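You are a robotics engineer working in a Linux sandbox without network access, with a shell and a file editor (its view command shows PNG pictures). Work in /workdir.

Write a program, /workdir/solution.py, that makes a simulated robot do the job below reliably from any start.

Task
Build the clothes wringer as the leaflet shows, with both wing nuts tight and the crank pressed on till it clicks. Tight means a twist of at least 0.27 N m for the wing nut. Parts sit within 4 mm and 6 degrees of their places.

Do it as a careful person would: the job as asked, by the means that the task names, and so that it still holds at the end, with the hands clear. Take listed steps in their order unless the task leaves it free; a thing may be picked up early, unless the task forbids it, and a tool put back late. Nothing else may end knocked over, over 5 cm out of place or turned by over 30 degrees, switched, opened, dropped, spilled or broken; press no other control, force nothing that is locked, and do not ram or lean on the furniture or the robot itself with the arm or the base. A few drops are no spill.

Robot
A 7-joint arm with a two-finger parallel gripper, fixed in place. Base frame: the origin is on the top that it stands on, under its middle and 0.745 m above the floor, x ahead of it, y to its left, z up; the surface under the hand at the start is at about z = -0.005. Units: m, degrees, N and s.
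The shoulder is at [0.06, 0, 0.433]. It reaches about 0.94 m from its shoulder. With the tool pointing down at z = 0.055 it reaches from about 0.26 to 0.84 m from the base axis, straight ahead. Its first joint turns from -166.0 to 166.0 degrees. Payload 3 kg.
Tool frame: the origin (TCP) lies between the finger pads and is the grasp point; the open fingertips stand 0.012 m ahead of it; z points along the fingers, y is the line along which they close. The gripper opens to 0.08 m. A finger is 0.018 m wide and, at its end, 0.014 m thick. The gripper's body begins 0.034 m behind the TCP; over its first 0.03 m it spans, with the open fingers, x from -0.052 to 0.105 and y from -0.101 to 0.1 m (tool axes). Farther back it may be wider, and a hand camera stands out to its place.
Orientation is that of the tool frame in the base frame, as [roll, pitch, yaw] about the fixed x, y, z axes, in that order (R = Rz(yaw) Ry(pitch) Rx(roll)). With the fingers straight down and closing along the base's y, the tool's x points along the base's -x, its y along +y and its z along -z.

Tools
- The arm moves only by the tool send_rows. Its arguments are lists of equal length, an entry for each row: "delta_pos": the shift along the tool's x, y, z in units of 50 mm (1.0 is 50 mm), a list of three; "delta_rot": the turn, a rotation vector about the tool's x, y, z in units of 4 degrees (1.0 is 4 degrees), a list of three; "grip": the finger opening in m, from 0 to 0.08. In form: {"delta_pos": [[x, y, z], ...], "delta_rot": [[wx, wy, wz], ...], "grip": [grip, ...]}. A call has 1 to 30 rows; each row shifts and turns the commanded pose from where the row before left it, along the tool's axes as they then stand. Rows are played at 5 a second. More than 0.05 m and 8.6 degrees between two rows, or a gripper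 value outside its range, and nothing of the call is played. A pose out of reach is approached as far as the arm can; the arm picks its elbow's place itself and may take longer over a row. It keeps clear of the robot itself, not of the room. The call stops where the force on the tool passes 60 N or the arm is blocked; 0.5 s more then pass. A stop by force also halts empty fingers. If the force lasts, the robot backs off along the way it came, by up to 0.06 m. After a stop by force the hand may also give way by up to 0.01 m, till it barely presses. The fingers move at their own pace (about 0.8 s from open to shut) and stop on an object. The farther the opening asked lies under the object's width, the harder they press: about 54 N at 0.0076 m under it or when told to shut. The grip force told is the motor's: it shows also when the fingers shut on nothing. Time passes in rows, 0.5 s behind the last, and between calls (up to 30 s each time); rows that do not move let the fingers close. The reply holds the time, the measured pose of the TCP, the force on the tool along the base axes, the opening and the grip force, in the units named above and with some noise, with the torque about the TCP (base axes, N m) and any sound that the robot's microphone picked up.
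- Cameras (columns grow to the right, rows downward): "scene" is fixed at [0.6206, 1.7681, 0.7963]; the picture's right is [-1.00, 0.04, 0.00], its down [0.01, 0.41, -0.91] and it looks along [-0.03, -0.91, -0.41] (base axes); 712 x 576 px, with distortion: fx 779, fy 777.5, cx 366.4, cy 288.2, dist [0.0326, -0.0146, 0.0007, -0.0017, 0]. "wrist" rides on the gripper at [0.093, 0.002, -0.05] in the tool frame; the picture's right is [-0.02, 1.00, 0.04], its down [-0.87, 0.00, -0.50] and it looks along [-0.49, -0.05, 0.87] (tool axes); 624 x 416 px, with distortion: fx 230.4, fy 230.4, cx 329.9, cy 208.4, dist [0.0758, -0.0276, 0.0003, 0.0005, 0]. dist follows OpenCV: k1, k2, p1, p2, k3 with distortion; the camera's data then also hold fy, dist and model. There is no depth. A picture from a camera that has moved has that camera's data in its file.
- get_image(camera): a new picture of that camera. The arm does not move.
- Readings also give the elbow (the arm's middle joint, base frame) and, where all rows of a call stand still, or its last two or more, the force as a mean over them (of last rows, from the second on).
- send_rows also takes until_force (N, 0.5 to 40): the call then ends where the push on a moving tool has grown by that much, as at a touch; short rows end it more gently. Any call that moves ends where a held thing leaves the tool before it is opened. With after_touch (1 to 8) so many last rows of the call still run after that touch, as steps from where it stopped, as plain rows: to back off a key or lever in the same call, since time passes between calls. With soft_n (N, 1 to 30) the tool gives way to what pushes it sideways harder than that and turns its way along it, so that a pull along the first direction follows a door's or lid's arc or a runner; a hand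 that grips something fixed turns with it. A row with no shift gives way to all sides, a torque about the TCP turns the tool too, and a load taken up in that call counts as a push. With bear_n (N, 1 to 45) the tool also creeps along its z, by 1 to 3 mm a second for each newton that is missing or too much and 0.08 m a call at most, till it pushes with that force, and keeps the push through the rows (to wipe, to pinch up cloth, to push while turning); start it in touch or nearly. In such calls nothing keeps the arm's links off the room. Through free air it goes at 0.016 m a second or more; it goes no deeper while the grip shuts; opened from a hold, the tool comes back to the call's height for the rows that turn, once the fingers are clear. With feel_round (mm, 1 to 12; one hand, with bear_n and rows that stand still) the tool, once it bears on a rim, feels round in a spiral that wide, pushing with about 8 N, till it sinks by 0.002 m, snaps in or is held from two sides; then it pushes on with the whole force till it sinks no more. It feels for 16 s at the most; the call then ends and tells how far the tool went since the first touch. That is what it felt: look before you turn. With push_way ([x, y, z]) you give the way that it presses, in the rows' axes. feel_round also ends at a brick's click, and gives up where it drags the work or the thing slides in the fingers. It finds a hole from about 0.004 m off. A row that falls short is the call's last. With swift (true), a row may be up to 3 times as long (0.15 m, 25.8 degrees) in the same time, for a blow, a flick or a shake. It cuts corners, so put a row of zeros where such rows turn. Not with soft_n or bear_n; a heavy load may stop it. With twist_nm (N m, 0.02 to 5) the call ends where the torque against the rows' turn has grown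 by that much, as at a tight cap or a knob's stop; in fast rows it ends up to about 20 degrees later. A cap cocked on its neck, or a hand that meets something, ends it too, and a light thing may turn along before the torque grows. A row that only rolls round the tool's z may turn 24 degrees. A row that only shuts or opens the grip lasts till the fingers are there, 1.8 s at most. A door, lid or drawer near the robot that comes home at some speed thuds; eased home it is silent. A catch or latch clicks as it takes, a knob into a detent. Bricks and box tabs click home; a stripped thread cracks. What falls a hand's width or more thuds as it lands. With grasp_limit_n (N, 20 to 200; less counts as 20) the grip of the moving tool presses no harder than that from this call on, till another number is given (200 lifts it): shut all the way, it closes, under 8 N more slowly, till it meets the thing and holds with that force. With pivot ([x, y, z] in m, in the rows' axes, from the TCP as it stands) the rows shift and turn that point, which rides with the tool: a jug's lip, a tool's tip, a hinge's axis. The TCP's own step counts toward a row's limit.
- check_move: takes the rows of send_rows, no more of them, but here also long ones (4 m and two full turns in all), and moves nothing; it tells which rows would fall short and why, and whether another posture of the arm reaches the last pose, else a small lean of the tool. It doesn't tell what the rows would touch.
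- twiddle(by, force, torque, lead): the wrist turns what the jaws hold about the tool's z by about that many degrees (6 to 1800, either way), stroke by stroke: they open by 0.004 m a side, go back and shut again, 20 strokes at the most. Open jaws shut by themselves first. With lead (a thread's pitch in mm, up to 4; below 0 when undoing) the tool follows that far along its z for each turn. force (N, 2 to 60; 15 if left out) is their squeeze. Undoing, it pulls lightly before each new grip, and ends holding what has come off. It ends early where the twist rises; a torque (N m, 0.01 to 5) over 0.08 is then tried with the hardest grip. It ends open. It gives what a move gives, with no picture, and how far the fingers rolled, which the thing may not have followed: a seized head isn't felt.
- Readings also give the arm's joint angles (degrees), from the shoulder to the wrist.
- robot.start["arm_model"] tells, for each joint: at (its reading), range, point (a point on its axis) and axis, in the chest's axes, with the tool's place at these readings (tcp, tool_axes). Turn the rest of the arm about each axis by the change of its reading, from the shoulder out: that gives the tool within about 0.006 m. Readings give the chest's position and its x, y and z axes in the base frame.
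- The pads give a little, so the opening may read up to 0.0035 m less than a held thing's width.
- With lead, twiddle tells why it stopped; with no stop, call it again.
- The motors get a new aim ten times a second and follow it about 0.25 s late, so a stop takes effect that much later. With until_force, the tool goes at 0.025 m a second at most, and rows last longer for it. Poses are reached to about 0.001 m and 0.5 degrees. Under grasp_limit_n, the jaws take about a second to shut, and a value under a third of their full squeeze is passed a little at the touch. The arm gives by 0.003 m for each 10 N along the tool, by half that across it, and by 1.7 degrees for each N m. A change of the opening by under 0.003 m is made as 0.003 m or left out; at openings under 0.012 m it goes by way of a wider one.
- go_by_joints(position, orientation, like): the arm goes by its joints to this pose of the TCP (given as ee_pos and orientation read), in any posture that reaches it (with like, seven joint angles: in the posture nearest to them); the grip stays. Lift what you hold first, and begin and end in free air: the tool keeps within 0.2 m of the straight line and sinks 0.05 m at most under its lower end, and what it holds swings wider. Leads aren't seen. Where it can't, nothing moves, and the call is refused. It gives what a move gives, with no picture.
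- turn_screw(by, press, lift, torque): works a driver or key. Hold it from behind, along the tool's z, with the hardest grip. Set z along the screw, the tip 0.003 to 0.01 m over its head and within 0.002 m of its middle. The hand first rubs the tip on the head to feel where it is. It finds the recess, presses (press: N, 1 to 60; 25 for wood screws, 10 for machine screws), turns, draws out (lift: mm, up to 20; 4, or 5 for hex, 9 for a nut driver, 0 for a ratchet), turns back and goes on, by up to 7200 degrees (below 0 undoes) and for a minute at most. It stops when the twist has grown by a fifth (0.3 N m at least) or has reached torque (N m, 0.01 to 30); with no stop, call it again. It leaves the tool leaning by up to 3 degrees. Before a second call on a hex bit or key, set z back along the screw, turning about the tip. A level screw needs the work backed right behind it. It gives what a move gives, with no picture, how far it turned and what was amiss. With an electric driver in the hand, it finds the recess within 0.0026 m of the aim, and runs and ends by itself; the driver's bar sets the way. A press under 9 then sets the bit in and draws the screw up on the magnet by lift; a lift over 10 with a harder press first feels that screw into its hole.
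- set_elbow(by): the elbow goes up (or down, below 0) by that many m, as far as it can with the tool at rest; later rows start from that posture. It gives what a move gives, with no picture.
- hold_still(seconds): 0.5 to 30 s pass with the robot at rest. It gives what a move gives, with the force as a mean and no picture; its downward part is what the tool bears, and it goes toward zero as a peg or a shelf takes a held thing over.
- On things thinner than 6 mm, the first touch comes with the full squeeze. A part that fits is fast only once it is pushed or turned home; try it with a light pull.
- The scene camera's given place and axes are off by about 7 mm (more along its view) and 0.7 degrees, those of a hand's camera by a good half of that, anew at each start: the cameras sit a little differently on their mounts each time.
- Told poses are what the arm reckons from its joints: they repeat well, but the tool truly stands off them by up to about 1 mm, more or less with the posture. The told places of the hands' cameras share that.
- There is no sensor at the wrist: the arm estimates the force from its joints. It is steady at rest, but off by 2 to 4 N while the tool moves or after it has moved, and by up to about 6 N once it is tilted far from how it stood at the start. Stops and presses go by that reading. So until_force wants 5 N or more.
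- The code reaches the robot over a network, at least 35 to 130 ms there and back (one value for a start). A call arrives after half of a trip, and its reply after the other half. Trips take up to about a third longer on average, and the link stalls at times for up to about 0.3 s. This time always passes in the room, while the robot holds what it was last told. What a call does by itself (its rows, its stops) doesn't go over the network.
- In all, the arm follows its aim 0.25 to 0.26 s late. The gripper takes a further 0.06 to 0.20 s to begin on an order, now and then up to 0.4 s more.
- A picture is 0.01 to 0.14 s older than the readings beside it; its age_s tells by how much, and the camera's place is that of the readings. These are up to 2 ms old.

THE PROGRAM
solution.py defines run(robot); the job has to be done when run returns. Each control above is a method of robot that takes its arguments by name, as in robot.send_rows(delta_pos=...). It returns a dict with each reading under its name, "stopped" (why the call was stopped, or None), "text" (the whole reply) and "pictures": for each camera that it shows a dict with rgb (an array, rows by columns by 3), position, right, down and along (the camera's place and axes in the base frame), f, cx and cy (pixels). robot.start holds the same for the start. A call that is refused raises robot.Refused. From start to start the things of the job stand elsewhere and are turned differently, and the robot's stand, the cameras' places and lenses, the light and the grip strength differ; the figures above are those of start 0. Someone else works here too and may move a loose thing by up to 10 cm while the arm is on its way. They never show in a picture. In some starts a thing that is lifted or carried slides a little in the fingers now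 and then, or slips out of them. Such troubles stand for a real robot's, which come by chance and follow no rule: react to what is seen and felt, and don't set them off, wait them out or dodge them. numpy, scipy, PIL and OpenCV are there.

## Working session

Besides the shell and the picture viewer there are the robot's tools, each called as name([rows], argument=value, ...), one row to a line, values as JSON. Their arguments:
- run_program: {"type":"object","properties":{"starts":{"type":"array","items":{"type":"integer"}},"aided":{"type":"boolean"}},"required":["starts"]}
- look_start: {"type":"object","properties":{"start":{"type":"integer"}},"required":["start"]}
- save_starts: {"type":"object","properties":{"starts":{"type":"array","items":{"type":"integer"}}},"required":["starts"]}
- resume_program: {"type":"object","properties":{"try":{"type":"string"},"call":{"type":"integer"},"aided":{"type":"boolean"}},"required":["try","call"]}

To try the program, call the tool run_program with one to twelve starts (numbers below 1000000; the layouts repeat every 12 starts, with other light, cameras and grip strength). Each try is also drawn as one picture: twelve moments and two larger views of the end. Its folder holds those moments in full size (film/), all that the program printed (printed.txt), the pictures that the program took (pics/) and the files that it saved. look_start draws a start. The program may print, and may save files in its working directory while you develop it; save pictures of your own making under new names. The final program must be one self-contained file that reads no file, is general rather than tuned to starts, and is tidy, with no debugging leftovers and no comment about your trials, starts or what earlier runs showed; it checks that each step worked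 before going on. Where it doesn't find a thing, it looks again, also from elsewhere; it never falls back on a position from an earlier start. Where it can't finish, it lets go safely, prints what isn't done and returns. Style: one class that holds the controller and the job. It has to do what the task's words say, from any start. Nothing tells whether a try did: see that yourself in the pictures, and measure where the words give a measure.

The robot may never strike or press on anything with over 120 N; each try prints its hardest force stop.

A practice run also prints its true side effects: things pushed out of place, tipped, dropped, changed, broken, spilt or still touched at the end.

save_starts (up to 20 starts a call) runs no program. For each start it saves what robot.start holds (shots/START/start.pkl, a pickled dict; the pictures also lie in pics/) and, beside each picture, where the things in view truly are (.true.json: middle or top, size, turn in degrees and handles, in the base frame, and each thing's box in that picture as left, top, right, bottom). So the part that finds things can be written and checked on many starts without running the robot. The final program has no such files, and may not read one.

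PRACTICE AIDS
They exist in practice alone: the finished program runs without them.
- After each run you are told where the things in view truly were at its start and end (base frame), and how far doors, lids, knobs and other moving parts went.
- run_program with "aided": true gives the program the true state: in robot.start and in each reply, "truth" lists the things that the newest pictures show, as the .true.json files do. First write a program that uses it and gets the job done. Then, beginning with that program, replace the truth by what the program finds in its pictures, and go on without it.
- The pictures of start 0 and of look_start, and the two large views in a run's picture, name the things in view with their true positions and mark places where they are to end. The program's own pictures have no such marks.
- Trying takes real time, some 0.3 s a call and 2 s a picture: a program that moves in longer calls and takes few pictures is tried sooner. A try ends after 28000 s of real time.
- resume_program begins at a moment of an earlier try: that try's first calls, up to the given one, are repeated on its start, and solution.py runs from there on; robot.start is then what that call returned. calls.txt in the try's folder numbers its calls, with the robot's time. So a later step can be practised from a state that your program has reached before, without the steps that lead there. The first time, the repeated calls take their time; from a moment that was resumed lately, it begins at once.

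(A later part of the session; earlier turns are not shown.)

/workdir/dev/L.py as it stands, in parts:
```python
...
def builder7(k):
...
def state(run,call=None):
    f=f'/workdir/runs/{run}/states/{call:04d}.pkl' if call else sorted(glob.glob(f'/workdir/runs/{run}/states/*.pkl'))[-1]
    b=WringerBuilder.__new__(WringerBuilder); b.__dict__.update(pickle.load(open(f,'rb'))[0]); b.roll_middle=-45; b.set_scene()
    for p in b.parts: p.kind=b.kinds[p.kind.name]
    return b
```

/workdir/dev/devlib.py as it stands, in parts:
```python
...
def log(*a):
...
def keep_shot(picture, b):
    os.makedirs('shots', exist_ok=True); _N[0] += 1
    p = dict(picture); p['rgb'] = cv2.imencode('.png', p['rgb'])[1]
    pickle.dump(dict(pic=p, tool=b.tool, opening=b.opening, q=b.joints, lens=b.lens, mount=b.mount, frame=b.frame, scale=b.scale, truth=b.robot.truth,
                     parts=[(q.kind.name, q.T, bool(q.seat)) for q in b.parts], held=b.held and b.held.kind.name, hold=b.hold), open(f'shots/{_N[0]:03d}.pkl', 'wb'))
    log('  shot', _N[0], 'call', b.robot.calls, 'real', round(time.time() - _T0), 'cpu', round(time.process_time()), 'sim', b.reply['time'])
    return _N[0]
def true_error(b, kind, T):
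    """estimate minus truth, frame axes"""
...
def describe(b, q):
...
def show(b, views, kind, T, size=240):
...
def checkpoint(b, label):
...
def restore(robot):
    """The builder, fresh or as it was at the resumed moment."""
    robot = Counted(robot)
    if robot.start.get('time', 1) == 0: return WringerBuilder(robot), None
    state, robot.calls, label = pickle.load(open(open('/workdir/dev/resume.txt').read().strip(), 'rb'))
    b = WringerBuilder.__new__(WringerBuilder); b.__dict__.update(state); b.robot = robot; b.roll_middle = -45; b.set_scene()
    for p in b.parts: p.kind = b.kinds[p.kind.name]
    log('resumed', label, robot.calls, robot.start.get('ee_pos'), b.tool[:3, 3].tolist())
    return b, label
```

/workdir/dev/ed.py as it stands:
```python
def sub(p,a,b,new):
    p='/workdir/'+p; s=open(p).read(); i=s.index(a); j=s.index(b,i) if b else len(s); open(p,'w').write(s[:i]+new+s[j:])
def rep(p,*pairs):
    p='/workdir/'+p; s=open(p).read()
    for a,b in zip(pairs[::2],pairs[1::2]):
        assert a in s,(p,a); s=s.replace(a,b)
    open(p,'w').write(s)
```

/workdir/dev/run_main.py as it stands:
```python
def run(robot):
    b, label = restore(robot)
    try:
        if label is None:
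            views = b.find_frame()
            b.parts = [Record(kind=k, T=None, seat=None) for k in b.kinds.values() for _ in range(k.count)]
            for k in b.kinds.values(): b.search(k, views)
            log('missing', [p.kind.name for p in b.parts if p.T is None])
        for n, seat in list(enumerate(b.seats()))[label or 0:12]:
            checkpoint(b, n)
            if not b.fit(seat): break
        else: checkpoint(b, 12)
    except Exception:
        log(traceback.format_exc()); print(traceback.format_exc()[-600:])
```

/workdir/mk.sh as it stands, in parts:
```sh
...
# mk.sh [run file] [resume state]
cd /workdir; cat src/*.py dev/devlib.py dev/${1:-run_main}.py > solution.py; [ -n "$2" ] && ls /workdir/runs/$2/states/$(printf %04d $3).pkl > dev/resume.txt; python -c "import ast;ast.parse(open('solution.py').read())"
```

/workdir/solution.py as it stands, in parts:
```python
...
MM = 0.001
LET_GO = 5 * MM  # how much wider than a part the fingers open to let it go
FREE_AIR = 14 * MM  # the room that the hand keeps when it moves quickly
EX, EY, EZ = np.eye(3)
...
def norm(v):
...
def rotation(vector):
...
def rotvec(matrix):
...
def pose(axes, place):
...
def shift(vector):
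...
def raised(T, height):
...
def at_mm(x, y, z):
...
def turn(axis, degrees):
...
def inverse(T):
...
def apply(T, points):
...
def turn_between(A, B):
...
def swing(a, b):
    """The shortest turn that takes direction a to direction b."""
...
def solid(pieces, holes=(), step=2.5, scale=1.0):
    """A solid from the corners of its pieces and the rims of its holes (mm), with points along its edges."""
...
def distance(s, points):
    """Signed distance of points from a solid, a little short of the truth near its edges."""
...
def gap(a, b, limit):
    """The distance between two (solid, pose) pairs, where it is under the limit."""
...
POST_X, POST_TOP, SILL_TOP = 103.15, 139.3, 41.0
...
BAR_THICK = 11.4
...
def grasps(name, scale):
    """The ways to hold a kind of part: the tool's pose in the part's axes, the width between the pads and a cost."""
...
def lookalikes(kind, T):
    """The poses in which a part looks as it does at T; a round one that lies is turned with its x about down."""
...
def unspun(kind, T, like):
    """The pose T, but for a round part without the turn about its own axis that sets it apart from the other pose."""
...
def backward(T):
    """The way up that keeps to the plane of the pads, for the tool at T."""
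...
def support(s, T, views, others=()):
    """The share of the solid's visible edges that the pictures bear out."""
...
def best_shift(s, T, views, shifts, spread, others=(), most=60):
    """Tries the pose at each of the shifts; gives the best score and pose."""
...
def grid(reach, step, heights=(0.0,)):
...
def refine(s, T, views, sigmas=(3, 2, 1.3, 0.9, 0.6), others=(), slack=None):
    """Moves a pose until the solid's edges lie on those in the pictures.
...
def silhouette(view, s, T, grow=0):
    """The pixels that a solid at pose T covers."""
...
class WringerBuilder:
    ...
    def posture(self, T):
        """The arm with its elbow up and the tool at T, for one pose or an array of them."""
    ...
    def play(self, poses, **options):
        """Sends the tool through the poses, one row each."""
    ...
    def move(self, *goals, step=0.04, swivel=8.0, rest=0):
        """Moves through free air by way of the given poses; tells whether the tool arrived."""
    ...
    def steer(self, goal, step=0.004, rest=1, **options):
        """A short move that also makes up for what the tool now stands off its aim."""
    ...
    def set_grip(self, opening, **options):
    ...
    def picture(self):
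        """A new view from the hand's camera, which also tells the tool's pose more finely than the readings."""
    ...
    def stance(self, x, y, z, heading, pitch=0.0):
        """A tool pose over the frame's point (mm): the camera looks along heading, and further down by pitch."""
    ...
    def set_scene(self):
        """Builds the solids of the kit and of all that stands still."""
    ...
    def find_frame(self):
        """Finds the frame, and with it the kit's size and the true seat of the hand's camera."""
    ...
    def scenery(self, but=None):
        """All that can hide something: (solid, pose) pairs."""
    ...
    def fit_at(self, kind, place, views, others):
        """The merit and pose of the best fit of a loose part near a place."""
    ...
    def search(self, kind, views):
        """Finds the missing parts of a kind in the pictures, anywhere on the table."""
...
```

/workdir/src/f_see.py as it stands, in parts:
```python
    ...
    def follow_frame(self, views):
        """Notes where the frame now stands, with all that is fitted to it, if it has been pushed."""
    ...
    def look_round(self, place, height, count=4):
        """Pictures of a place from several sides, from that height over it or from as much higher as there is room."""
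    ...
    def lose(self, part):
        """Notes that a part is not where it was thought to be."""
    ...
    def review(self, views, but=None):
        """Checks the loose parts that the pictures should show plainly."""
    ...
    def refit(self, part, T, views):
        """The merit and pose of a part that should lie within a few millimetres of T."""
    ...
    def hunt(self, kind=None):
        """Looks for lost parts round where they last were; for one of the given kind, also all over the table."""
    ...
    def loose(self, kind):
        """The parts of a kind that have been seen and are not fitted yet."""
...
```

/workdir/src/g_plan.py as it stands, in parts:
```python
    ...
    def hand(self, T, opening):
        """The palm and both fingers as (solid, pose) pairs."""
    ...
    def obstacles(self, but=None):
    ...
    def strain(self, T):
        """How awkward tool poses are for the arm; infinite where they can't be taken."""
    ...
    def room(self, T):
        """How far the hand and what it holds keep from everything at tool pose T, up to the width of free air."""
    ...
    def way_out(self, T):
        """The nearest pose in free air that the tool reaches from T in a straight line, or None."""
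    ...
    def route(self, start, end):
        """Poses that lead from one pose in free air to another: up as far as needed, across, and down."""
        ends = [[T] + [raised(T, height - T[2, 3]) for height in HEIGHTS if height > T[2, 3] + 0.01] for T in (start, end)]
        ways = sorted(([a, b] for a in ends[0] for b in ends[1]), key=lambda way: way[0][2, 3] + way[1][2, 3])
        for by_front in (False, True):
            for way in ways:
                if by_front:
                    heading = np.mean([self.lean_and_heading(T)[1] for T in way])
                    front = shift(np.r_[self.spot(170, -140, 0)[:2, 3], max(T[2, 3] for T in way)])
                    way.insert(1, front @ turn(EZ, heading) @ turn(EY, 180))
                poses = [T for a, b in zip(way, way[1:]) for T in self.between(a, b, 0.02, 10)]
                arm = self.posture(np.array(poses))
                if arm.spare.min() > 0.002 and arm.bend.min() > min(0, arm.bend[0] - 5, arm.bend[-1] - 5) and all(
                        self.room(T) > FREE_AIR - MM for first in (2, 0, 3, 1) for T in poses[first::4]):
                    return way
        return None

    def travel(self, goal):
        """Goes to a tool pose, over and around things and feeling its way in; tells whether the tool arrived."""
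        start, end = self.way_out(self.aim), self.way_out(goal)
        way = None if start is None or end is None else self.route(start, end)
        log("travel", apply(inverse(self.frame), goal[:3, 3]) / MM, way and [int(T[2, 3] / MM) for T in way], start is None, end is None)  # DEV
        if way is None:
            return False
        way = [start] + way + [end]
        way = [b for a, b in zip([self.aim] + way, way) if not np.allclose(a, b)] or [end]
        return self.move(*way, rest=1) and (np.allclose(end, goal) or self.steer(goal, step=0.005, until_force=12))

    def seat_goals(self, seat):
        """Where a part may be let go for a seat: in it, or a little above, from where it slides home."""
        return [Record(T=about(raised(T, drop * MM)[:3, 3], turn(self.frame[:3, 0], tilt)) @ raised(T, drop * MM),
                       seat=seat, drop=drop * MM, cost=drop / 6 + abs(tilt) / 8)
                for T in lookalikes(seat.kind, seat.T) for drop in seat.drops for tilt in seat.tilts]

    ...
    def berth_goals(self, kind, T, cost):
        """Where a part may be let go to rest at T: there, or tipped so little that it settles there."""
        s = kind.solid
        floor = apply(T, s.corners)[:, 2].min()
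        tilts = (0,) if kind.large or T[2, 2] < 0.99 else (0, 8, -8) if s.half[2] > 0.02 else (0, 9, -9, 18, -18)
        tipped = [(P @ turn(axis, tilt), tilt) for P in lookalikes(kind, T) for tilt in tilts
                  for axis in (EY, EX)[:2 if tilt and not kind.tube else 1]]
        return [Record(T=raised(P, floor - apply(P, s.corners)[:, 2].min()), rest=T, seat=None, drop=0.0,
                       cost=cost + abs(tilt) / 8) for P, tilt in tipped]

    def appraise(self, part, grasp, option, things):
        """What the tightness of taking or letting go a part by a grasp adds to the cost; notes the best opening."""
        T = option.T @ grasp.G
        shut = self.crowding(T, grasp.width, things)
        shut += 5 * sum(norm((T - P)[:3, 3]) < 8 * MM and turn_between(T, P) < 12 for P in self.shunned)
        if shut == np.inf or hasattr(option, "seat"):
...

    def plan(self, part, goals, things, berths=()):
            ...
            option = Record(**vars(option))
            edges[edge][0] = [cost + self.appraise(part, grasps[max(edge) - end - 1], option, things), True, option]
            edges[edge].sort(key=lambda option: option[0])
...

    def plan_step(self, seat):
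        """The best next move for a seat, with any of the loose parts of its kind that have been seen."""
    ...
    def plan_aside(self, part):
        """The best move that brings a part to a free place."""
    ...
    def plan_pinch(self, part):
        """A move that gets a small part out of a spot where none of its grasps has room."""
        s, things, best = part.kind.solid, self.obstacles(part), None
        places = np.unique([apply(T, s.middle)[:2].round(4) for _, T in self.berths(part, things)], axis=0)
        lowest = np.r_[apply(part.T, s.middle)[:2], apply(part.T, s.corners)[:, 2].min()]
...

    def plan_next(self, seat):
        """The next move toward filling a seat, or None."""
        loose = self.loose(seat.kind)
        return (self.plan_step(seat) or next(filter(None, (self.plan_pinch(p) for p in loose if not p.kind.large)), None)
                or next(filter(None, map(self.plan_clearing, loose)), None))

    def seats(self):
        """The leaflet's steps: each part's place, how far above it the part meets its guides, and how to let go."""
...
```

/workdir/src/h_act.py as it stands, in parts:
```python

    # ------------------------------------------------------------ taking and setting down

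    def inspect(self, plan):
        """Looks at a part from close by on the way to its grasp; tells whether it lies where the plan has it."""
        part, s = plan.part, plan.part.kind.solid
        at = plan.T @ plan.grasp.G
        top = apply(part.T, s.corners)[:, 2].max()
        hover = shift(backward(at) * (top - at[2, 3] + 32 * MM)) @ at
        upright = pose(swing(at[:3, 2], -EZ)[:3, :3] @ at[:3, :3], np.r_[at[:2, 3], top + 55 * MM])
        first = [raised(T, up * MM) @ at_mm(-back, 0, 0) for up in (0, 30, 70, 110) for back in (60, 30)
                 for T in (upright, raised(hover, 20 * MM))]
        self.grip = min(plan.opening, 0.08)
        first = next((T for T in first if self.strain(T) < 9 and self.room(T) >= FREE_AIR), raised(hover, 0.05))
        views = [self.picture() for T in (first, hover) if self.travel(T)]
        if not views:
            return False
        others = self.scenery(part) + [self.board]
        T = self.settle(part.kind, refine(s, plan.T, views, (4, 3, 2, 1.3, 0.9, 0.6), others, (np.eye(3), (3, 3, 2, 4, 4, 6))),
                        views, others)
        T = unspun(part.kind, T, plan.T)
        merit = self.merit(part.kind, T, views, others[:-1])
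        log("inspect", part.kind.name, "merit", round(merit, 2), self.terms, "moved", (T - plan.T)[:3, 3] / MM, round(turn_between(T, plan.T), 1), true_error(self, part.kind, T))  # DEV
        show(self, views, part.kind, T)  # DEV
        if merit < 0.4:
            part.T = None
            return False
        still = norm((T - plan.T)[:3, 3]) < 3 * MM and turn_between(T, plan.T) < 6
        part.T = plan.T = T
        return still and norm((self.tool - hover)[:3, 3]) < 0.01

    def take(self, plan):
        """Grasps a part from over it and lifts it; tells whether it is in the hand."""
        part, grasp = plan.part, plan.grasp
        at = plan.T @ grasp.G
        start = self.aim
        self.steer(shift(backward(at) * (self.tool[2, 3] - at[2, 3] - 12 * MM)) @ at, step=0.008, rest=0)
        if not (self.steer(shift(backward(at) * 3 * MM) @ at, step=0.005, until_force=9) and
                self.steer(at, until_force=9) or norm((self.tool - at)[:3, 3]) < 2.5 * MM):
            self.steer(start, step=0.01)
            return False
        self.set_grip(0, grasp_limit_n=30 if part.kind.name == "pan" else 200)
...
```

```bash
cd /workdir/dev && python - <<'E'
from ed import *
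rep('src/g_plan.py','''        return [Record(T=raised(P, floor - apply(P, s.corners)[:, 2].min()), rest=T, seat=None, drop=0.0,
                       cost=cost + abs(tilt) / 8) for P, tilt in tipped]''','''        return [Record(T=raised(P, floor + drop - apply(P, s.corners)[:, 2].min()), rest=T, seat=None, drop=drop,
                       cost=cost + abs(tilt) / 8 + drop / MM) for P, tilt in tipped for drop in (0, 3 * MM)[:1 if tilt else 2]]''',
'''    def plan_next(self, seat):''','''    def within_reach(self, part, things):
        """Whether any grasp of a part has room among the things."""
        return any(self.strain(T @ grasp.G) < 6 and self.appraise(part, grasp, Record(T=T), things) < np.inf
                   for T in lookalikes(part.kind, part.T) for grasp in part.kind.grasps)

    def plan_next(self, seat):''','''        return (self.plan_step(seat) or next(filter(None, (self.plan_pinch(p) for p in loose if not p.kind.large)), None)
                or next(filter(None, map(self.plan_clearing, loose)), None))''','''        others = (way(part) for way in (self.plan_aside, self.plan_pinch, self.plan_clearing) for part in self.loose(seat.kind))
        return self.plan_step(seat) or next(filter(None, others), None)''','''        loose = self.loose(seat.kind)
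''','','''        s, things, best = part.kind.solid, self.obstacles(part), None
''','''        if part.kind.large:
            return None
        s, things, best = part.kind.solid, self.obstacles(part), None
''')
rep('src/g_plan.py','def appraise(self, part, grasp','def appraise(self, grasp','self.appraise(part, ','self.appraise(')
sub('src/g_plan.py','    def travel(','    def seat_goals','''    def travel(self, goal):
        """Goes to a tool pose, over and around things and feeling its way in; tells whether the tool arrived."""
        start, end = self.way_out(self.aim), self.way_out(goal)
        if start is None:
            log("NO WAY OUT")  # DEV
            self.steer(raised(self.tool, max(0, self.frame[2, 3] + 0.25 - self.tool[2, 3])), step=0.005, until_force=12)
            start = self.aim
        way = None if end is None else self.route(start, end)
        log("travel", apply(inverse(self.frame), goal[:3, 3]) / MM, way and [int(T[2, 3] / MM) for T in way], end is None)  # DEV
        if way is None:
            return False
        way = [start] + way + [end]
        way = [b for a, b in zip([self.aim] + way, way) if not np.allclose(a, b)] or [end]
        return self.move(*way, rest=1) and (np.allclose(end, goal) or self.steer(goal, step=0.005, until_force=12))

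''')
rep('src/g_plan.py','''        ways = sorted(([a, b] for a in ends[0] for b in ends[1]), key=lambda way: way[0][2, 3] + way[1][2, 3])
''','''        lowest = self.floors[1] + min(0.1, norm((end - start)[:2, 3]))
        ways = sorted(([a, b] for a in ends[0] for b in ends[1] if min(a[2, 3], b[2, 3]) > lowest),
                      key=lambda way: way[0][2, 3] + way[1][2, 3])
''')
open('/workdir/src/h_act.py','w').write('''
    # ------------------------------------------------------------ taking and setting down

    def inspect(self, plan):
        """Looks at a part from close by on the way to its grasp; tells whether the plan still holds."""
        part, s = plan.part, plan.part.kind.solid
        at = plan.T @ plan.grasp.G
        top = apply(part.T, s.corners)[:, 2].max()
        hover = shift(backward(at) * (top - at[2, 3] + 32 * MM)) @ at
        upright = pose(swing(at[:3, 2], -EZ)[:3, :3] @ at[:3, :3], np.r_[at[:2, 3], top + 55 * MM])
        first = [raised(T, up * MM) @ at_mm(-back, 0, 0) for up in (0, 30, 70, 110) for back in (60, 30)
                 for T in (upright, raised(hover, 20 * MM))]
        self.grip = min(plan.opening, 0.08)
        first = next((T for T in first if self.strain(T) < 9 and self.room(T) >= FREE_AIR), raised(hover, 0.05))
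        views = [self.picture() for T in (first, hover) if self.travel(T)]
        arrived = norm((self.tool - hover)[:3, 3]) < 6 * MM and turn_between(self.tool, hover) < 3
        if not arrived:
            self.shunned.append(at)
        if not views:
            return False
        self.review(views, part)
        merit, T = self.refit(part, plan.T, views)
        log("inspect", part.kind.name, "merit", round(merit, 2), self.terms, "moved", (T - plan.T)[:3, 3] / MM, round(turn_between(T, plan.T), 1), true_error(self, part.kind, T))  # DEV
        if merit < 0.75:
            other = self.fit_at(part.kind, apply(T, s.middle), views, self.scenery(part))
            log("  wider", round(other[0], 2))  # DEV
            merit, T = other if other[0] > merit + 0.08 else (merit, T)
        show(self, views, part.kind, T)  # DEV
        if merit < 0.45:
            self.lose(part)
            return False
        still = norm((T - plan.T)[:3, 3]) < 6 * MM and turn_between(T, plan.T) < 10
        part.T = plan.T = T
        at, things = T @ plan.grasp.G, self.obstacles(part)
        return (arrived and still and not any(other.T is None and other.near is not None for other in self.parts)
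                and min(gap(piece, thing, MM) for piece in self.hand(at, self.grip) for thing in things) > -MM)

    def take(self, plan):
        """Grasps a part from over it and lifts it; tells whether it is in the hand."""
        part, grasp, start = plan.part, plan.grasp, self.tool
        at = plan.T @ grasp.G
        self.steer(shift(backward(at) * (self.tool[2, 3] - at[2, 3] - 12 * MM)) @ at, step=0.008, rest=0)
        if self.steer(shift(backward(at) * 3 * MM) @ at, step=0.005, until_force=9):
            self.steer(at, until_force=9)
        if norm((self.tool - at)[:3, 3]) < 2.5 * MM:
            self.set_grip(0, grasp_limit_n=30 if part.kind.name in ("pan", "washer") else 200)
            slip = inverse(self.tool) @ at
            log("took", part.kind.name, "width", round(grasp.width / MM, 1), self.opening / MM, slip[:3, 3] / MM, self.reply["grip_force"])  # DEV
            if abs(self.opening - grasp.width) < 4.5 * MM or not grasp.firm and self.opening > 6 * MM:
                self.held, self.width = part, self.opening
                self.hold = pose(rotation(rotvec(slip) * EY), slip[:3, 3] * [1, 0, 1]) @ inverse(grasp.G)
                self.steer(raised(self.tool, 0.025), step=0.008, rest=0)
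                return self.held is not None
            self.set_grip(plan.opening)
        log("TAKE FAILED")  # DEV
        self.shunned.append(at)
        self.steer(start, step=0.01)
        return False

    def check_hold(self):
        """Looks at the part in the hand and at the frame; tells whether the part still sits as it did."""
        view, kind, s = self.picture(), self.held.kind, self.held.kind.solid
        if distance(self.stand[0], apply(inverse(self.frame), [self.tool[:3, 3]]))[0] < 0.11:
            self.follow_frame([view])
        palm, *fingers = self.hand(view.tool, self.opening)
        view.free = ~silhouette(view, *palm, 2)
        others, was = fingers + self.scenery(self.held), view.tool @ self.hold
        shifts = grid(0.008, MM)[:, [0, 2, 1]] @ view.tool[:3, :3].T
        rough = sorted((best_shift(s, view.tool @ turn(EY, pitch) @ self.hold, [view], shifts, 2, others, 100)
                        for pitch in np.arange(-6, 7) * (2 if kind.large else 5)), key=lambda f: -f[0])
        fits = [refine(s, T, [view], (4, 3, 2, 1.3, 0.9, 0.6), others, (view.tool, (slide, 0.1, slide, 0.3, 4 * slide, 0.3)))
                for T, slide in [(was, 0.1), (was, 3)] + [(T, 3) for _, T in rough[:4]]]
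        scores = [support(s, T, [view], others) for T in fits]
        T = unspun(kind, fits[int(np.argmax(scores))], was)
        slid = np.linalg.norm(apply(T, s.corners) - apply(was, s.corners), axis=1).max()
        log("hold", kind.name, round(slid / MM, 1), (inverse(view.tool) @ T - self.hold)[:3, 3] / MM, np.degrees(rotvec(inverse(view.tool) @ T @ inverse(self.hold))), round(support(s, was, [view], others), 2), np.round(scores, 2).tolist(), true_error(self, kind, was), true_error(self, kind, T))  # DEV
        show(self, [view], kind, T)  # DEV
        if slid < 1.5 * MM or max(scores) < max(0.2, 1.15 * scores[0]):
            return True
        log("SLID")  # DEV
        self.hold = inverse(view.tool) @ T
        return False

    def lower(self, goal, out):
        """Lowers the held part into its guides, trying to the sides where it meets their rim; tells whether it went in."""
        depth = goal.seat.entry - goal.drop if goal.seat else 0.0
        across = swing(EZ, out)[:3, :3]
        asides = [across @ turn(EZ, a)[:3, 0] * radius * MM for radius, count in ((0, 1), (1.2, 6), (2.4, 10))
                  for a in np.arange(count) * 360 / count]
        end = goal.T @ inverse(self.hold)
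        self.steer(shift(out * (depth + 7 * MM)) @ end)
        for aside in asides[:len(asides) if goal.seat else 1]:
            self.steer(shift(out * (depth + 3 * MM) + aside) @ end)
            for force in (7, 9):
                if self.held is None or self.steer(shift(aside - out * MM * (goal.drop == 0)) @ end, step=0.003, until_force=force):
                    break
                if (self.tool - end)[:3, 3] @ out < 2 * MM:
                    break
            left = (self.tool - end)[:3, 3] @ out
            if self.held is None:
                return False
            log("left", round(left / MM, 1), "of", round(depth / MM, 1), aside @ self.frame[:3, :3] / MM, true_error(self, self.held.kind, self.tool @ self.hold))  # DEV
            inside = left < max(2 * MM, depth - 6 * MM) or not goal.seat
            steady = not (self.held.kind.large or not inside and not aside.any()) or self.check_hold()
            if inside and (steady or not goal.seat or self.misfit(self.held.kind, self.tool @ self.hold, goal.T) < 5 * MM):
                return True
            self.steer(shift(out * (depth + (3 if steady else 14) * MM - left)) @ self.tool)
            if not steady:
                break
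        return False

    def misfit(self, kind, T, goal):
        """How far a part at pose T is, at its worst point, from lying as it would at the goal."""
        corners = kind.solid.corners
        return min(np.linalg.norm(apply(unspun(kind, P, goal), corners) - apply(goal, corners), axis=1).max()
                   for P in lookalikes(kind, T))

    def deliver(self, goal, firm):
        """Brings the held part to the goal or, failing that, to a free place; gives the goal that it has reached."""
        part, seat = self.held, goal.seat
        for attempt in range(7):
            out = goal.T[:3, 2] if goal.seat and part.kind.name == "crank" else EZ
            over = 14 * MM + (goal.seat.entry - goal.drop if goal.seat else 0)
            frame = self.frame
            arrived = self.travel(shift(out * over) @ goal.T @ inverse(self.hold))
            steady = self.held is not None and (not firm or self.check_hold())
            goal.T = self.frame @ inverse(frame) @ goal.T if goal.seat else goal.T
            hold = self.hold
            if arrived and steady and self.lower(goal, out):
                return goal
            if self.held is None:
                return None
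            if steady and hold is self.hold:
                self.shunned.append(goal.T @ inverse(hold))
                seat = None if arrived else seat
            plan = seat and attempt < 4 and self.plan(part, self.seat_goals(seat), self.obstacles(part)) or self.plan_aside(part)
            log("REPLAN", arrived, steady, plan and bool(plan.goal.seat))  # DEV
            if not plan:
                break
            goal = plan.goal
        self.set_down()
        return None

    def set_down(self):
        """Sets the held part down, by touch, where it was taken from."""
        part = self.held
        at = part.T @ inverse(self.hold)
        if any(self.travel(raised(at, up)) for up in (0.03, 0.08) if self.held) and self.held:
            self.steer(raised(at, -0.01), step=0.004, until_force=7)
        elif self.held:
            self.steer(raised(self.tool, self.floors[0] - self.tool[2, 3]), step=0.005, until_force=7)
        if self.held:
            self.let_go()
            part.T, part.near = None, part.T[:3, 3]

    def let_go(self):
        """Opens the fingers a little and draws them off."""
        self.held.T, self.held = self.tool @ self.hold, None
        self.set_grip(self.opening + LET_GO + MM)
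        away = self.way_out(self.aim)
        self.steer(self.aim @ at_mm(0, 0, -35) if away is None else away, step=0.006)

    def press_on(self, seat):
        """Pushes the held crank along its shaft until it clicks, then draws the rollers back to the middle."""
        out, rest = seat.T[:3, 2], np.array(self.reply["ft_force"])
        for _ in range(14):
            clicked = "snap" in self.heard or "click" in self.heard
            self.play([shift(-out * MM * k / 3) @ self.aim for k in (1, 2, 3, 3)])
            log("press", clicked, (self.tool @ self.hold - seat.T)[:3, 3] @ out / MM, (self.reply["ft_force"] - rest) @ out)  # DEV
            if clicked:
                break
        for _ in range(2):
            self.steer(shift(out * ((seat.T - self.tool @ self.hold)[:3, 3] @ out)) @ self.tool, step=MM)
        return "snap" in self.heard or "click" in self.heard

    def see_seated(self, part, seat, views):
        """The support and pose of a part that was let go on its way into a seat."""
        kind, s, others = part.kind, part.kind.solid, self.scenery(part)
        goal = min(lookalikes(kind, seat.T), key=lambda T: turn_between(T, part.T))
        if kind.name in ("nut", "crank"):
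            starts = [goal @ turn(EZ, a) for a in range(0, 180 if kind.name == "nut" else 360, 6)]
            shifts = np.arange(-9, 9, 0.5)[:, None] * MM * goal[:3, 2]
        else:
            starts = [goal, pose(part.T[:3, :3], goal[:3, 3])]
            shifts = np.arange(-MM, seat.entry + 3 * MM, MM / 2)[:, None] * EZ
        rough = sorted((best_shift(s, T, views, shifts, 1, others, 100) for T in starts), key=lambda f: -f[0])
        fits = [refine(s, T, views, (2, 1.3, 0.9, 0.6), others, (goal, (0.5, 0.5, 1, 1, 1, 3)))
                for T in [goal] + [T for _, T in rough[:2]]]
        scores = [support(s, T, views, others) for T in fits]
        best = 0 if scores[0] > 0.85 * max(scores) and len(starts) == 2 else int(np.argmax(scores))
        log("seen", kind.name, len(views), np.round(scores, 2).tolist(), (fits[best] - goal)[:3, 3] @ self.frame[:3, :3] / MM, round(turn_between(unspun(kind, fits[best], goal), goal), 1), "merit", round(self.merit(kind, fits[best], views, others), 2), "seat", true_error(self, kind, goal))  # DEV
        show(self, views, kind, fits[best])  # DEV
        return scores[best], fits[best]

    def check_seat(self, part, seat):
        """Looks whether a part sits in its seat, and notes where it is."""
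        views = [self.picture()]
        for more in (2, 0):
            self.follow_frame(views)
            score, T = self.see_seated(part, seat, views)
            off = norm(apply(T, part.kind.solid.middle * EZ) - apply(seat.T, part.kind.solid.middle * EZ))
            if score > 0.2 and off < 3.7 * MM and abs(T[:3, 2] @ seat.T[:3, 2]) > np.cos(np.radians(6)):
                part.T, part.seat = T if part.kind.name in ("nut", "crank") else seat.T, seat
                return True
            if more:
                views += self.look_round(seat.T[:3, 3], 60, more)
        log("NOT SEATED")  # DEV
        part.T = T
        if score < 0.3:
            self.lose(part)
        return False

    def carry_out(self, plan):
        """Makes a planned move; tells whether it has filled a seat."""
        log("plan", plan.part.kind.name, describe(self, plan))  # DEV
        goal = self.inspect(plan) and self.take(plan) and self.deliver(plan.goal, plan.grasp.firm)
        if not goal:
            return False
        fast = not (goal.seat and plan.part.kind.name == "crank") or self.press_on(goal.seat)
        if self.held is None:
            return False
        self.let_go()
        if not goal.seat:
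            plan.part.T = goal.rest
        return bool(goal.seat) and fast and self.check_seat(plan.part, goal.seat)

    # ------------------------------------------------------------ the wing nuts

    def twist(self):
        """The twist on the tool (N m), told by how far the wrist lags behind its aim."""
        return (np.degrees(rotvec(inverse(self.tool) @ self.aim)[2]) - 0.4) / 1.7

    def snug(self):
        """Turns on in small steps to learn whether a nut has come home, and tightens it if so."""
        firm = 0
        for _ in range(24):
            self.play([self.aim @ turn(EZ, 1.5)] * 3)
            firm = firm + 1 if self.twist() > 0.42 else 0
            log("snug", round(self.twist(), 2), self.reply["moment"][2], self.joints[6], self.opening)  # DEV
            if firm >= 4 or firm >= 2 and self.twist() > 0.65:
                return True
        return False

    def tighten(self, part):
        """Runs a wing nut down its stud in half turns until it is tight; tells whether it is."""
        seat, pitch = part.seat, 1.5 * self.scale * MM
        home = self.frame[2, 3] + (POST_TOP + BAR_THICK + 3) * self.scale * MM
        wide, hub = 46 * self.scale * MM, part.kind.grasps[0].G
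        upright = pose(swing(part.T[:3, 2], EZ)[:3, :3] @ part.T[:3, :3], np.r_[seat.T[:2, 3], max(part.T[2, 3], home)])
        at = min((T @ hub for T in lookalikes(part.kind, upright)), key=lambda T: abs(self.posture(T).roll + 45))
        self.grip = wide
        if not (self.travel(raised(at, 0.03)) and self.steer(raised(at, 0.01)) and self.steer(at, until_force=12)):
            return False
        tight, sweep = False, 90 - self.posture(at).roll
        for stroke in range(22):
            self.set_grip(0, grasp_limit_n=200)
            count = int(np.ceil(sweep / (15 if at[2, 3] - hub[2, 3] > home + 2 * pitch else 6)))
            sink = min(pitch * sweep / 360, at[2, 3] - hub[2, 3] - home)
            turned = self.play([raised(self.aim, -sink * k / count) @ turn(EZ, sweep * k / count) for k in range(1, count + 1)],
                               twist_nm=0.45)
            log("stroke", stroke, turned, round((self.tool[2, 3] - hub[2, 3] - home) / MM, 1), round(self.twist(), 2), self.reply["moment"], self.reply["ft_force"], self.joints[6], self.opening)  # DEV
            tight = (not turned or self.twist() > 0.25) and self.snug()
            self.aim = self.tool
            self.set_grip(wide)
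            if tight:
                break
            here = pose(swing(self.tool[:3, 2], -EZ)[:3, :3] @ self.tool[:3, :3], at[:3, 3] - EZ * sink)
            back = 180 * (self.posture(here).roll > 30)
            at = here @ turn(EZ, -back)
            self.play([here @ turn(EZ, -back * k / 8) for k in range(1, 9)])
            self.steer(at)
            sweep = 90 - self.posture(at).roll
        self.steer(raised(self.tool, 0.035), step=0.008)
        views = [self.picture()]
        self.follow_frame(views)
        part.T = self.see_seated(part, seat, views)[1]
        log("TIGHT", tight, (part.T[2, 3] - home) / MM)  # DEV
        return tight and part.T[2, 3] < home + 2 * MM and "crack" not in self.heard

    # ------------------------------------------------------------ the job

    def make_way(self, seat):
        """Moves aside the loose parts that filling a seat would hem in."""
        for part in self.parts:
            if part.kind is not seat.kind and not part.seat and part.T is not None:
                things = self.obstacles(part)
                if (gap((part.kind.solid, part.T), self.stand, 0.1) < 0.1
                        and not self.within_reach(part, things + [(seat.kind.solid, seat.T)]) and (plan := self.plan_aside(part))):
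                    self.carry_out(plan)

    def fit(self, seat):
        """Does one step of the leaflet; tells whether it worked."""
        self.make_way(seat)
        stuck = 0
        for attempt in range(16):
            self.hunt(seat.kind)
            plan, self.heard = self.plan_next(seat), ""
            if plan and self.carry_out(plan):
                return seat.kind.name != "nut" or self.tighten(plan.part) or self.tighten(plan.part)
            if not plan:
                log("NO PLAN", seat.kind.name)  # DEV
                stuck += 1
                if stuck > 3:
                    break
                for part in self.loose(seat.kind):
                    self.lose(part)
        return False

    def survey(self):
        """Finds the frame and the parts of the kit; tells whether the frame was found."""
        views = self.find_frame() or self.find_frame()
        if views:
            self.steps = self.seats()
            self.parts = [Record(kind=kind, T=None, seat=None, near=None) for kind in self.kinds.values() for _ in range(kind.count)]
            for kind in self.kinds.values():
                self.search(kind, views)
        return bool(views)

    def withdraw(self):
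        """Lets go of what is held and takes the hand clear of the work."""
        if self.held:
            self.set_down()
        if self.site is not None:
            self.travel(self.stance(220, -100, 320, 250))
''')
open('/workdir/dev/run_main.py','w').write('''def run(robot):
    b, label = restore(robot)
    try:
        if label is None:
            b.survey()
            log('missing', [p.kind.name for p in b.parts if p.T is None])
        for n, seat in enumerate(b.steps):
            if not seat.done:
                checkpoint(b, n)
                seat.done = b.fit(seat)
                if not seat.done: print('FAILED', n, seat.kind.name); break
        checkpoint(b, 18)
        b.withdraw()
    except Exception:
        log(traceback.format_exc()); print(traceback.format_exc()[-500:])
''')
rep('dev/devlib.py',"b.roll_middle = -45; b.set_scene()\n    for p in b.parts: p.kind","F = b.frame; b.set_scene(b.site); b.frame = F; b.fixed[2] = b.stand = (b.stand[0], F)\n    for p in b.parts + b.steps: p.kind","frame=b.frame, scale","frame=b.frame, site=b.site, scale")
rep('dev/L.py',"b.roll_middle=-45; b.set_scene()\n    for p in b.parts: p.kind","F=b.frame; b.set_scene(b.site); b.frame=F; b.fixed[2]=b.stand=(b.stand[0],F)\n    for p in b.parts+b.steps: p.kind")
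E
cd /workdir; cat > dev/t.py <<'E'
from L import *
b,V=builder7(0)
print(b.posture(b.tool).roll, b.joints[6], b.posture(b.tool@turn(EZ,20)).roll, b.roll_middle)
E
python dev/t.py; grep -A1 "stroke 0" runs/014_start5/log.txt | cut -c1-200; grep "twist_nm" -B1 runs/014_start5/log.txt | head -2 | cut -c1-220;  ./mk.sh; python -m pyflakes solution.py 2>&1 | head
```

```text
76.29682274371976 31.4 96.29682274369975 -45.0
stroke 0 nut z -7.4193 [-0.19, -0.17, 0.22] [-1.6, -0.1, 2.8] 24.4 None
  play 2  at [101.5 -20.3 175.4] err [ 0.5 -0.3  0.1] 0.4 [-1.1, -1.3, 1.7] open 0.046 q [26.0, 18.0, -8.0, 140.0, 7.0, 23.0, 25.0] 
  play 21 {'until_force': 6} at [102.  -20.1 176. ] err [-0.4  0.4  8.5] 0.3 [-0.8, 0.5, 0.3] open 0.0361 q [-7.0, 19.0, 22.0, 140.0, -17.0, 24.0, -138.0] stopped in row 12: the force on the tool changed by as much as wa
  play 12 {'twist_nm': 0.5} at [101.5 -20.3 175.4] err [ 0.5 -0.3  0.1] 0.64 [-1.6, -0.1, 2.8] open 0.0361 q [26.0, 18.0, -8.0, 140.0, 7.0, 24.0, 24.0] 
python3.13: No module named pyflakes
```

run_program(starts=[0,2,5,9], aided=true)

```text
start 0: the program ran to its end; ended at 912 s after 506 calls; force stops 0; side effects: none; picture: runs/019_start0/film.png
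truly, at the start (base frame, m): drip pan middle [0.707, 0.144, 0.015], turned 120.0 degrees; drive roller middle [0.678, -0.04, 0.027], turned -55.0 degrees; top roller middle [0.73, -0.097, 0.027], turned -55.0 degrees; top bar middle [0.868, -0.185, 0.017], turned 44.0 degrees; feed shelf middle [0.58, 0.323, 0.016], turned -60.0 degrees; bearing fork middle [0.291, 0.291, 0.035], turned -57.0 degrees; pressure block middle [0.3, 0.207, 0.011], turned 29.0 degrees; coil spring middle [0.249, 0.446, 0.005], turned 77.0 degrees; cloth guide middle [0.535, 0.442, 0.016], turned 93.0 degrees; steel washer middle [0.375, 0.459, 0.014], turned -73.0 degrees; bearing fork middle [0.237, 0.334, 0.035], turned -123.0 degrees; pressure block middle [0.353, 0.33, 0.017], turned 44.0 degrees; coil spring middle [0.303, 0.425, 0.015], turned -110.0 degrees; cloth guide middle [0.415, 0.338, 0.016], turned 105.0 degrees; steel washer middle [0.439, 0.496, 0.014], turned -51.0 degrees; wringer crank middle [0.538, 0.262, 0.014], turned -54.0 degrees
truly, at the end (base frame, m): drip pan middle [0.519, 0.089, 0.026], turned -55.0 degrees; drive roller middle [0.514, 0.097, 0.064], turned 35.0 degrees; top roller middle [0.518, 0.089, 0.102], turned 35.0 degrees; top bar middle [0.518, 0.089, 0.159], turned 125.0 degrees; feed shelf middle [0.58, 0.323, 0.016], turned -60.0 degrees; bearing fork middle [0.46, 0.173, 0.077], turned 125.0 degrees; pressure block middle [0.578, 0.004, 0.12], turned -55.0 degrees; coil spring middle [0.46, 0.174, 0.133], turned 37.0 degrees; cloth guide middle [0.535, 0.442, 0.016], turned 93.0 degrees; steel washer middle [0.56, -0.008, 0.157], turned -161.0 degrees; bearing fork middle [0.578, 0.003, 0.077], turned 125.0 degrees; pressure block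 middle [0.46, 0.173, 0.12], turned -56.0 degrees; cloth guide middle [0.415, 0.338, 0.016], turned 105.0 degrees; steel washer middle [0.477, 0.185, 0.157], turned -139.0 degrees; wringer crank middle [0.538, 0.262, 0.014], turned -54.0 degrees; wing nut middle [0.414, 0.452, 0.012], turned 67.0 degrees
FAILED 12 nut

start 2: the program ran to its end; ended at 298 s after 121 calls; force stops 0; side effects: none; picture: runs/019_start2/film.png
truly, at the start (base frame, m): drip pan middle [0.697, 0.041, 0.012], turned -57.0 degrees; drive roller middle [0.723, -0.204, 0.024], turned -57.0 degrees; top roller middle [0.673, -0.144, 0.024], turned -57.0 degrees; top bar middle [0.782, -0.349, 0.012], turned 33.0 degrees; feed shelf middle [0.583, 0.218, 0.013], turned -57.0 degrees; bearing fork middle [0.453, 0.283, 0.032], turned 17.0 degrees; pressure block middle [0.392, 0.217, 0.014], turned 90.0 degrees; coil spring middle [0.342, 0.333, 0.012], turned -67.0 degrees; cloth guide middle [0.44, 0.184, 0.013], turned -38.0 degrees; steel washer middle [0.383, 0.368, 0.01], turned -39.0 degrees; bearing fork middle [0.22, 0.207, 0.003], turned 84.0 degrees; pressure block middle [0.308, 0.199, 0.014], turned 63.0 degrees; coil spring middle [0.283, 0.316, 0.012], turned -168.0 degrees; cloth guide middle [0.532, 0.359, 0.013], turned -2.0 degrees; steel washer middle [0.45, 0.412, 0.01], turned 147.0 degrees; wringer crank middle [0.633, 0.268, 0.006], turned 116.0 degrees
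truly, at the end (base frame, m): drip pan middle [0.516, -0.009, 0.023], turned -57.0 degrees; drive roller middle [0.723, -0.204, 0.024], turned -57.0 degrees; top roller middle [0.673, -0.144, 0.024], turned -57.0 degrees; top bar middle [0.782, -0.349, 0.012], turned 33.0 degrees; feed shelf middle [0.583, 0.218, 0.013], turned -57.0 degrees; bearing fork middle [0.461, 0.079, 0.074], turned 123.0 degrees; pressure block middle [0.392, 0.217, 0.014], turned 90.0 degrees; coil spring middle [0.342, 0.333, 0.012], turned -67.0 degrees; cloth guide middle [0.44, 0.184, 0.013], turned -38.0 degrees; steel washer middle [0.383, 0.368, 0.01], turned -39.0 degrees; bearing fork middle [0.22, 0.207, 0.003], turned 84.0 degrees; pressure block middle [0.308, 0.199, 0.014], turned 63.0 degrees; coil spring middle [0.283, 0.316, 0.012], turned -168.0 degrees; cloth guide middle [0.532, 0.359, 0.013], turned -2.0 degrees; steel washer middle [0.45, 0.412, 0.01], turned 147.0 degrees; wringer crank middle [0.633, 0.268, 0.006], turned 116.0 degrees
FAILED 2 fork

start 5: the program ran to its end; ended at 866 s after 436 calls; force stops 0; side effects: none; picture: runs/019_start5/film.png
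truly, at the start (base frame, m): drip pan middle [0.746, 0.127, 0.016], turned -56.0 degrees; drive roller middle [0.788, -0.121, 0.028], turned -52.0 degrees; top roller middle [0.734, -0.067, 0.028], turned 128.0 degrees; top bar middle [0.805, -0.209, 0.027], turned 47.0 degrees; feed shelf middle [0.618, 0.288, 0.017], turned 144.0 degrees; bearing fork middle [0.496, 0.283, 0.035], turned 16.0 degrees; pressure block middle [0.405, 0.2, 0.018], turned 76.0 degrees; coil spring middle [0.305, 0.45, 0.007], turned 22.0 degrees; cloth guide middle [0.498, 0.374, 0.017], turned 35.0 degrees; steel washer middle [0.418, 0.404, 0.015], turned 113.0 degrees; bearing fork middle [0.417, 0.319, 0.035], turned -66.0 degrees; pressure block middle [0.576, 0.386, 0.018], turned 170.0 degrees; coil spring middle [0.333, 0.408, 0.007], turned -94.0 degrees; cloth guide middle [0.332, 0.23, 0.017], turned 146.0 degrees; steel washer middle [0.474, 0.453, 0.015], turned -47.0 degrees; wringer crank middle [0.595, 0.225, 0.015], turned 151.0 degrees
truly, at the end (base frame, m): drip pan middle [0.571, 0.049, 0.027], turned 128.0 degrees; drive roller middle [0.565, 0.056, 0.064], turned 38.0 degrees; top roller middle [0.571, 0.049, 0.101], turned -142.0 degrees; top bar middle [0.805, -0.209, 0.027], turned 47.0 degrees; feed shelf middle [0.698, 0.174, 0.01], turned 60.0 degrees; bearing fork middle [0.508, 0.129, 0.077], turned 128.0 degrees; pressure block middle [0.634, -0.031, 0.119], turned 128.0 degrees; coil spring middle [0.508, 0.129, 0.132], turned -9.0 degrees; cloth guide middle [0.498, 0.374, 0.017], turned 35.0 degrees; steel washer middle [0.418, 0.404, 0.015], turned 113.0 degrees; bearing fork middle [0.633, -0.031, 0.077], turned -52.0 degrees; pressure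 block middle [0.508, 0.129, 0.119], turned 128.0 degrees; coil spring middle [0.312, 0.373, 0.003], turned -32.0 degrees; cloth guide middle [0.332, 0.23, 0.017], turned 146.0 degrees; steel washer middle [0.474, 0.453, 0.015], turned -47.0 degrees; wringer crank middle [0.448, 0.303, 0.035], turned -151.0 degrees
FAILED 8 spring

start 9: the program ran to its end; ended at 943 s after 509 calls; force stops 0; side effects: none; picture: runs/019_start9/film.png
truly, at the start (base frame, m): drip pan middle [0.636, 0.405, 0.02], turned -33.0 degrees; drive roller middle [0.759, 0.176, 0.033], turned -33.0 degrees; top roller middle [0.686, 0.211, 0.033], turned 147.0 degrees; top bar middle [0.877, 0.068, 0.024], turned -69.0 degrees; feed shelf middle [0.446, 0.498, 0.022], turned -36.0 degrees; bearing fork middle [0.279, 0.471, 0.04], turned 154.0 degrees; pressure block middle [0.335, 0.427, 0.022], turned -93.0 degrees; coil spring middle [0.151, 0.484, 0.02], turned 63.0 degrees; cloth guide middle [0.355, 0.654, 0.011], turned 150.0 degrees; steel washer middle [0.214, 0.558, 0.019], turned -37.0 degrees; bearing fork middle [0.121, 0.403, 0.04], turned -83.0 degrees; pressure block middle [0.227, 0.365, 0.022], turned -29.0 degrees; coil spring middle [0.163, 0.513, 0.02], turned -41.0 degrees; cloth guide middle [0.293, 0.365, 0.021], turned -175.0 degrees; steel washer middle [0.248, 0.624, 0.019], turned 169.0 degrees; wringer crank middle [0.398, 0.459, 0.042], turned 147.0 degrees
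truly, at the end (base frame, m): drip pan middle [0.488, 0.269, 0.032], turned 148.0 degrees; drive roller middle [0.479, 0.275, 0.07], turned 58.0 degrees; top roller middle [0.487, 0.268, 0.108], turned -122.0 degrees; top bar middle [0.488, 0.268, 0.166], turned 147.0 degrees; feed shelf middle [0.446, 0.498, 0.022], turned -36.0 degrees; bearing fork middle [0.398, 0.325, 0.083], turned -32.0 degrees; pressure block middle [0.398, 0.325, 0.127], turned 147.0 degrees; cloth guide middle [0.355, 0.654, 0.011], turned 150.0 degrees; steel washer middle [0.565, 0.193, 0.165], turned -144.0 degrees; bearing fork middle [0.576, 0.212, 0.083], turned -32.0 degrees; pressure block middle [0.576, 0.212, 0.127], turned -33.0 degrees; coil spring middle [0.398, 0.325, 0.14], turned 50.0 degrees; cloth guide middle [0.293, 0.365, 0.021], turned -175.0 degrees; steel washer middle [0.411, 0.343, 0.165], turned -100.0 degrees; wringer crank middle [0.409, 0.455, 0.042], turned 141.0 degrees; wing nut middle [0.303, 0.494, 0.017], turned 11.0 degrees
FAILED 12 nut
```

```bash
cd /workdir; cat > dev/ev.sh <<'E'
#!/bin/bash
# ev.sh run from-label [n] [width] : events after a checkpoint
sed -n "/== CHECK $2 /,\$p" /workdir/runs/$1/log.txt | grep -v "^  play\|^  shot\|^  review\|^follow\|^travel.*\] False" | sed "s/\.0,/,/g; s/\.0\]/]/g; s/  */ /g; s/\[ /[/g; s/'//g; s/, /,/g" | cut -c1-${4:-170} | head -${3:-30}
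E
chmod +x dev/ev.sh; for k in 0 2 5 9; do echo "== $k"; grep -E "CHECK|LOST|SLID|DROP|FAILED|MOVED|NOT SEATED|REPLAN|NO PLAN|NO WAY|missing" runs/019_start$k/log.txt | sed 's/== CHECK \([0-9]*\) call \([0-9]*\).*/[\1@\2]/' | tr '\n' ' '; grep CHECK runs/019_start$k/log.txt | tail -1; done; dev/ev.sh 019_start0 12 40
```

```text
== 0
missing [] [0@29] [1@50] [2@69] [3@88] REPLAN False True True [4@108] [5@127] [6@145] [7@180] [8@198] SLID REPLAN True False True [9@219] TAKE FAILED SLID REPLAN True True False [10@314] [11@332] [12@350] TAKE FAILED TAKE FAILED TAKE FAILED TAKE FAILED TAKE FAILED SLID REPLAN True False False LOST nut TAKE FAILED [18@505] == CHECK 18 call 505 real 1257 cpu 93 sim 908.1
== 2
missing [] [0@29] FRAME MOVED [1@50] FRAME MOVED [2@70] [18@119] == CHECK 18 call 119 real 398 cpu 66 sim 289.0
== 5
missing [] [0@29] [1@50] [2@69] [3@88] [4@107] [5@126] [6@144] [7@162] SLID REPLAN True False True SLID REPLAN True False True [8@186] SLID REPLAN True False False SLID REPLAN True False False SLID REPLAN True False None SLID REPLAN True False True SLID REPLAN True False None LOST spring LOST spring NO PLAN spring LOST spring NO PLAN spring NO PLAN spring NO PLAN spring [18@435] == CHECK 18 call 435 real 1064 cpu 115 sim 859.4
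== 9
missing [] [0@29] FRAME MOVED FRAME MOVED [1@50] [2@69] SLID REPLAN True False True [3@92] [4@111] [5@131] LOST block [6@161] SLID REPLAN True False True [7@182] SLID REPLAN True False False SLID REPLAN True False True SLID REPLAN True False False [8@252] [9@270] SLID REPLAN True True True [10@300] [11@318] [12@336] TAKE FAILED TAKE FAILED LOST nut SLID REPLAN True False False TAKE FAILED TAKE FAILED LOST nut TAKE FAILED LOST nut LOST crank SLID REPLAN True False False TAKE FAILED TAKE FAILED [18@508] == CHECK 18 call 508 real 1313 cpu 118 sim 938.5
== CHECK 12 call 350 real 880 cpu 75 sim 621.1
plan nut moves 1 cost 13.5 at [368. -26.7 7. ] up [0.3 0.9 -0. ] l22 h172 > l68 h72 drop 0 w37 G[2.9 8.8 21.8] 
inspect nut merit 0.7 (0.61,0.35,0.0) moved [-0.1 -0.2 -0.1] 0.1 
 wider 0.7
took nut width 36.8 8.1 [0.7 -0.3 0.5] 53.3
TAKE FAILED
plan nut moves 1 cost 14.4 at [367.9 -26.5 7. ] up [-0.3 -0.9 0. ] l22 h352 > l68 h252 drop 0 w37 G[-2.9 -8.8 21.8] 
inspect nut merit 0.05 (0.08,0.09,0.06) moved [4.5 -2.2 -0. ] 27.5 
 wider 0.61
plan nut moves 1 cost 16.1 at [376. -21. 7.] up [-0.3 -0.9 -0. ] l22 h329 > l68 h252 drop 0 w37 G[-2.9 -8.8 21.8] 
inspect nut merit 0.53 (0.56,0.22,0.0) moved [0.2 -0.2 -0.1] 0.2 
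 wider 0.53
took nut width 36.8 22.3 [0.8 1.2 1.6] 54.0
TAKE FAILED
plan nut moves 1 cost 17.8 at [375.8 -21.1 6.9] up [0.3 0.9 -0. ] l22 h149 > l68 h72 drop 0 w37 G[2.9 8.8 21.8] 
inspect nut merit 0.66 (0.56,0.37,0.0) moved [-1.3 -1.7 0.1] 11.1 
 wider 0.66
plan nut moves 2 cost 23.6 at [375.1 -19.1 6.9] up [-0.3 -0.9 -0. ] l0 h318 > l0 h97 drop 0 w37 G[-2. -6.2 16. ] 
inspect nut merit 0.53 (0.58,0.21,0.0) moved [0.5 0.1 0. ] 1.0 
 wider 0.53
took nut width 36.8 34.8 [0.1 -0.1 -0.4] 52.5
hold nut 0.3 [0.1 0.2 0.1] [-0.4 -0.2 0.2] 0.46 [0.53,0.52,0.52,0.52,0.52,0.52] 
left 0.2 of 0.0 [0. 0. 0.] 
plan nut moves 1 cost 10.5 at [299.3 -109.9 6.9] up [0.3 0.9 0. ] l22 h277 > l68 h72 drop 0 w37 G[2.9 8.8 21.8] 
inspect nut merit 0.57 (0.58,0.24,0.0) moved [0.3 -0.3 -0. ] 1.7 
 wider 0.57
took nut width 36.8 9.3 [-0.7 -0.4 0.8] 53.9
TAKE FAILED
plan nut moves 1 cost 10.5 at [298.9 -110. 6.9] up [-0.3 -0.9 0. ] l22 h99 > l68 h252 drop 0 w37 G[-2.9 -8.8 21.8] 
inspect nut merit 0.12 (0.16,0.13,0.06) moved [1.6 0.8 -1.6] 20.4 
 wider 0.59
plan nut moves 1 cost 10.5 at [294.4 -105.8 6.9] up [0.3 0.9 -0. ] l22 h250 > l68 h72 drop 0 w37 G[2.9 8.8 21.8] 
inspect nut merit 0.65 (0.57,0.31,0.0) moved [0.1 -0.5 0.1] 0.1 
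 wider 0.66
took nut width 36.8 9.6 [0.1 -0.2 0.9] 53.8
TAKE FAILED
plan nut moves 1 cost 10.9 at [293.9 -105.6 6.9] up [-0.3 -0.9 -0. ] l22 h70 > l68 h252 drop 0 w37 G[-2.9 -8.8 21.8] 
inspect nut merit 0.07 (0.09,0.11,0.05) moved [3.4 -1.9 -0. ] 18.3 
 wider 0.59
plan nut moves 1 cost 10.7 at [291.2 -101.7 7. ] up [0.3 0.9 -0. ] l22 h216 > l68 h72 drop 0 w37 G[2.9 8.8 21.8] 
```

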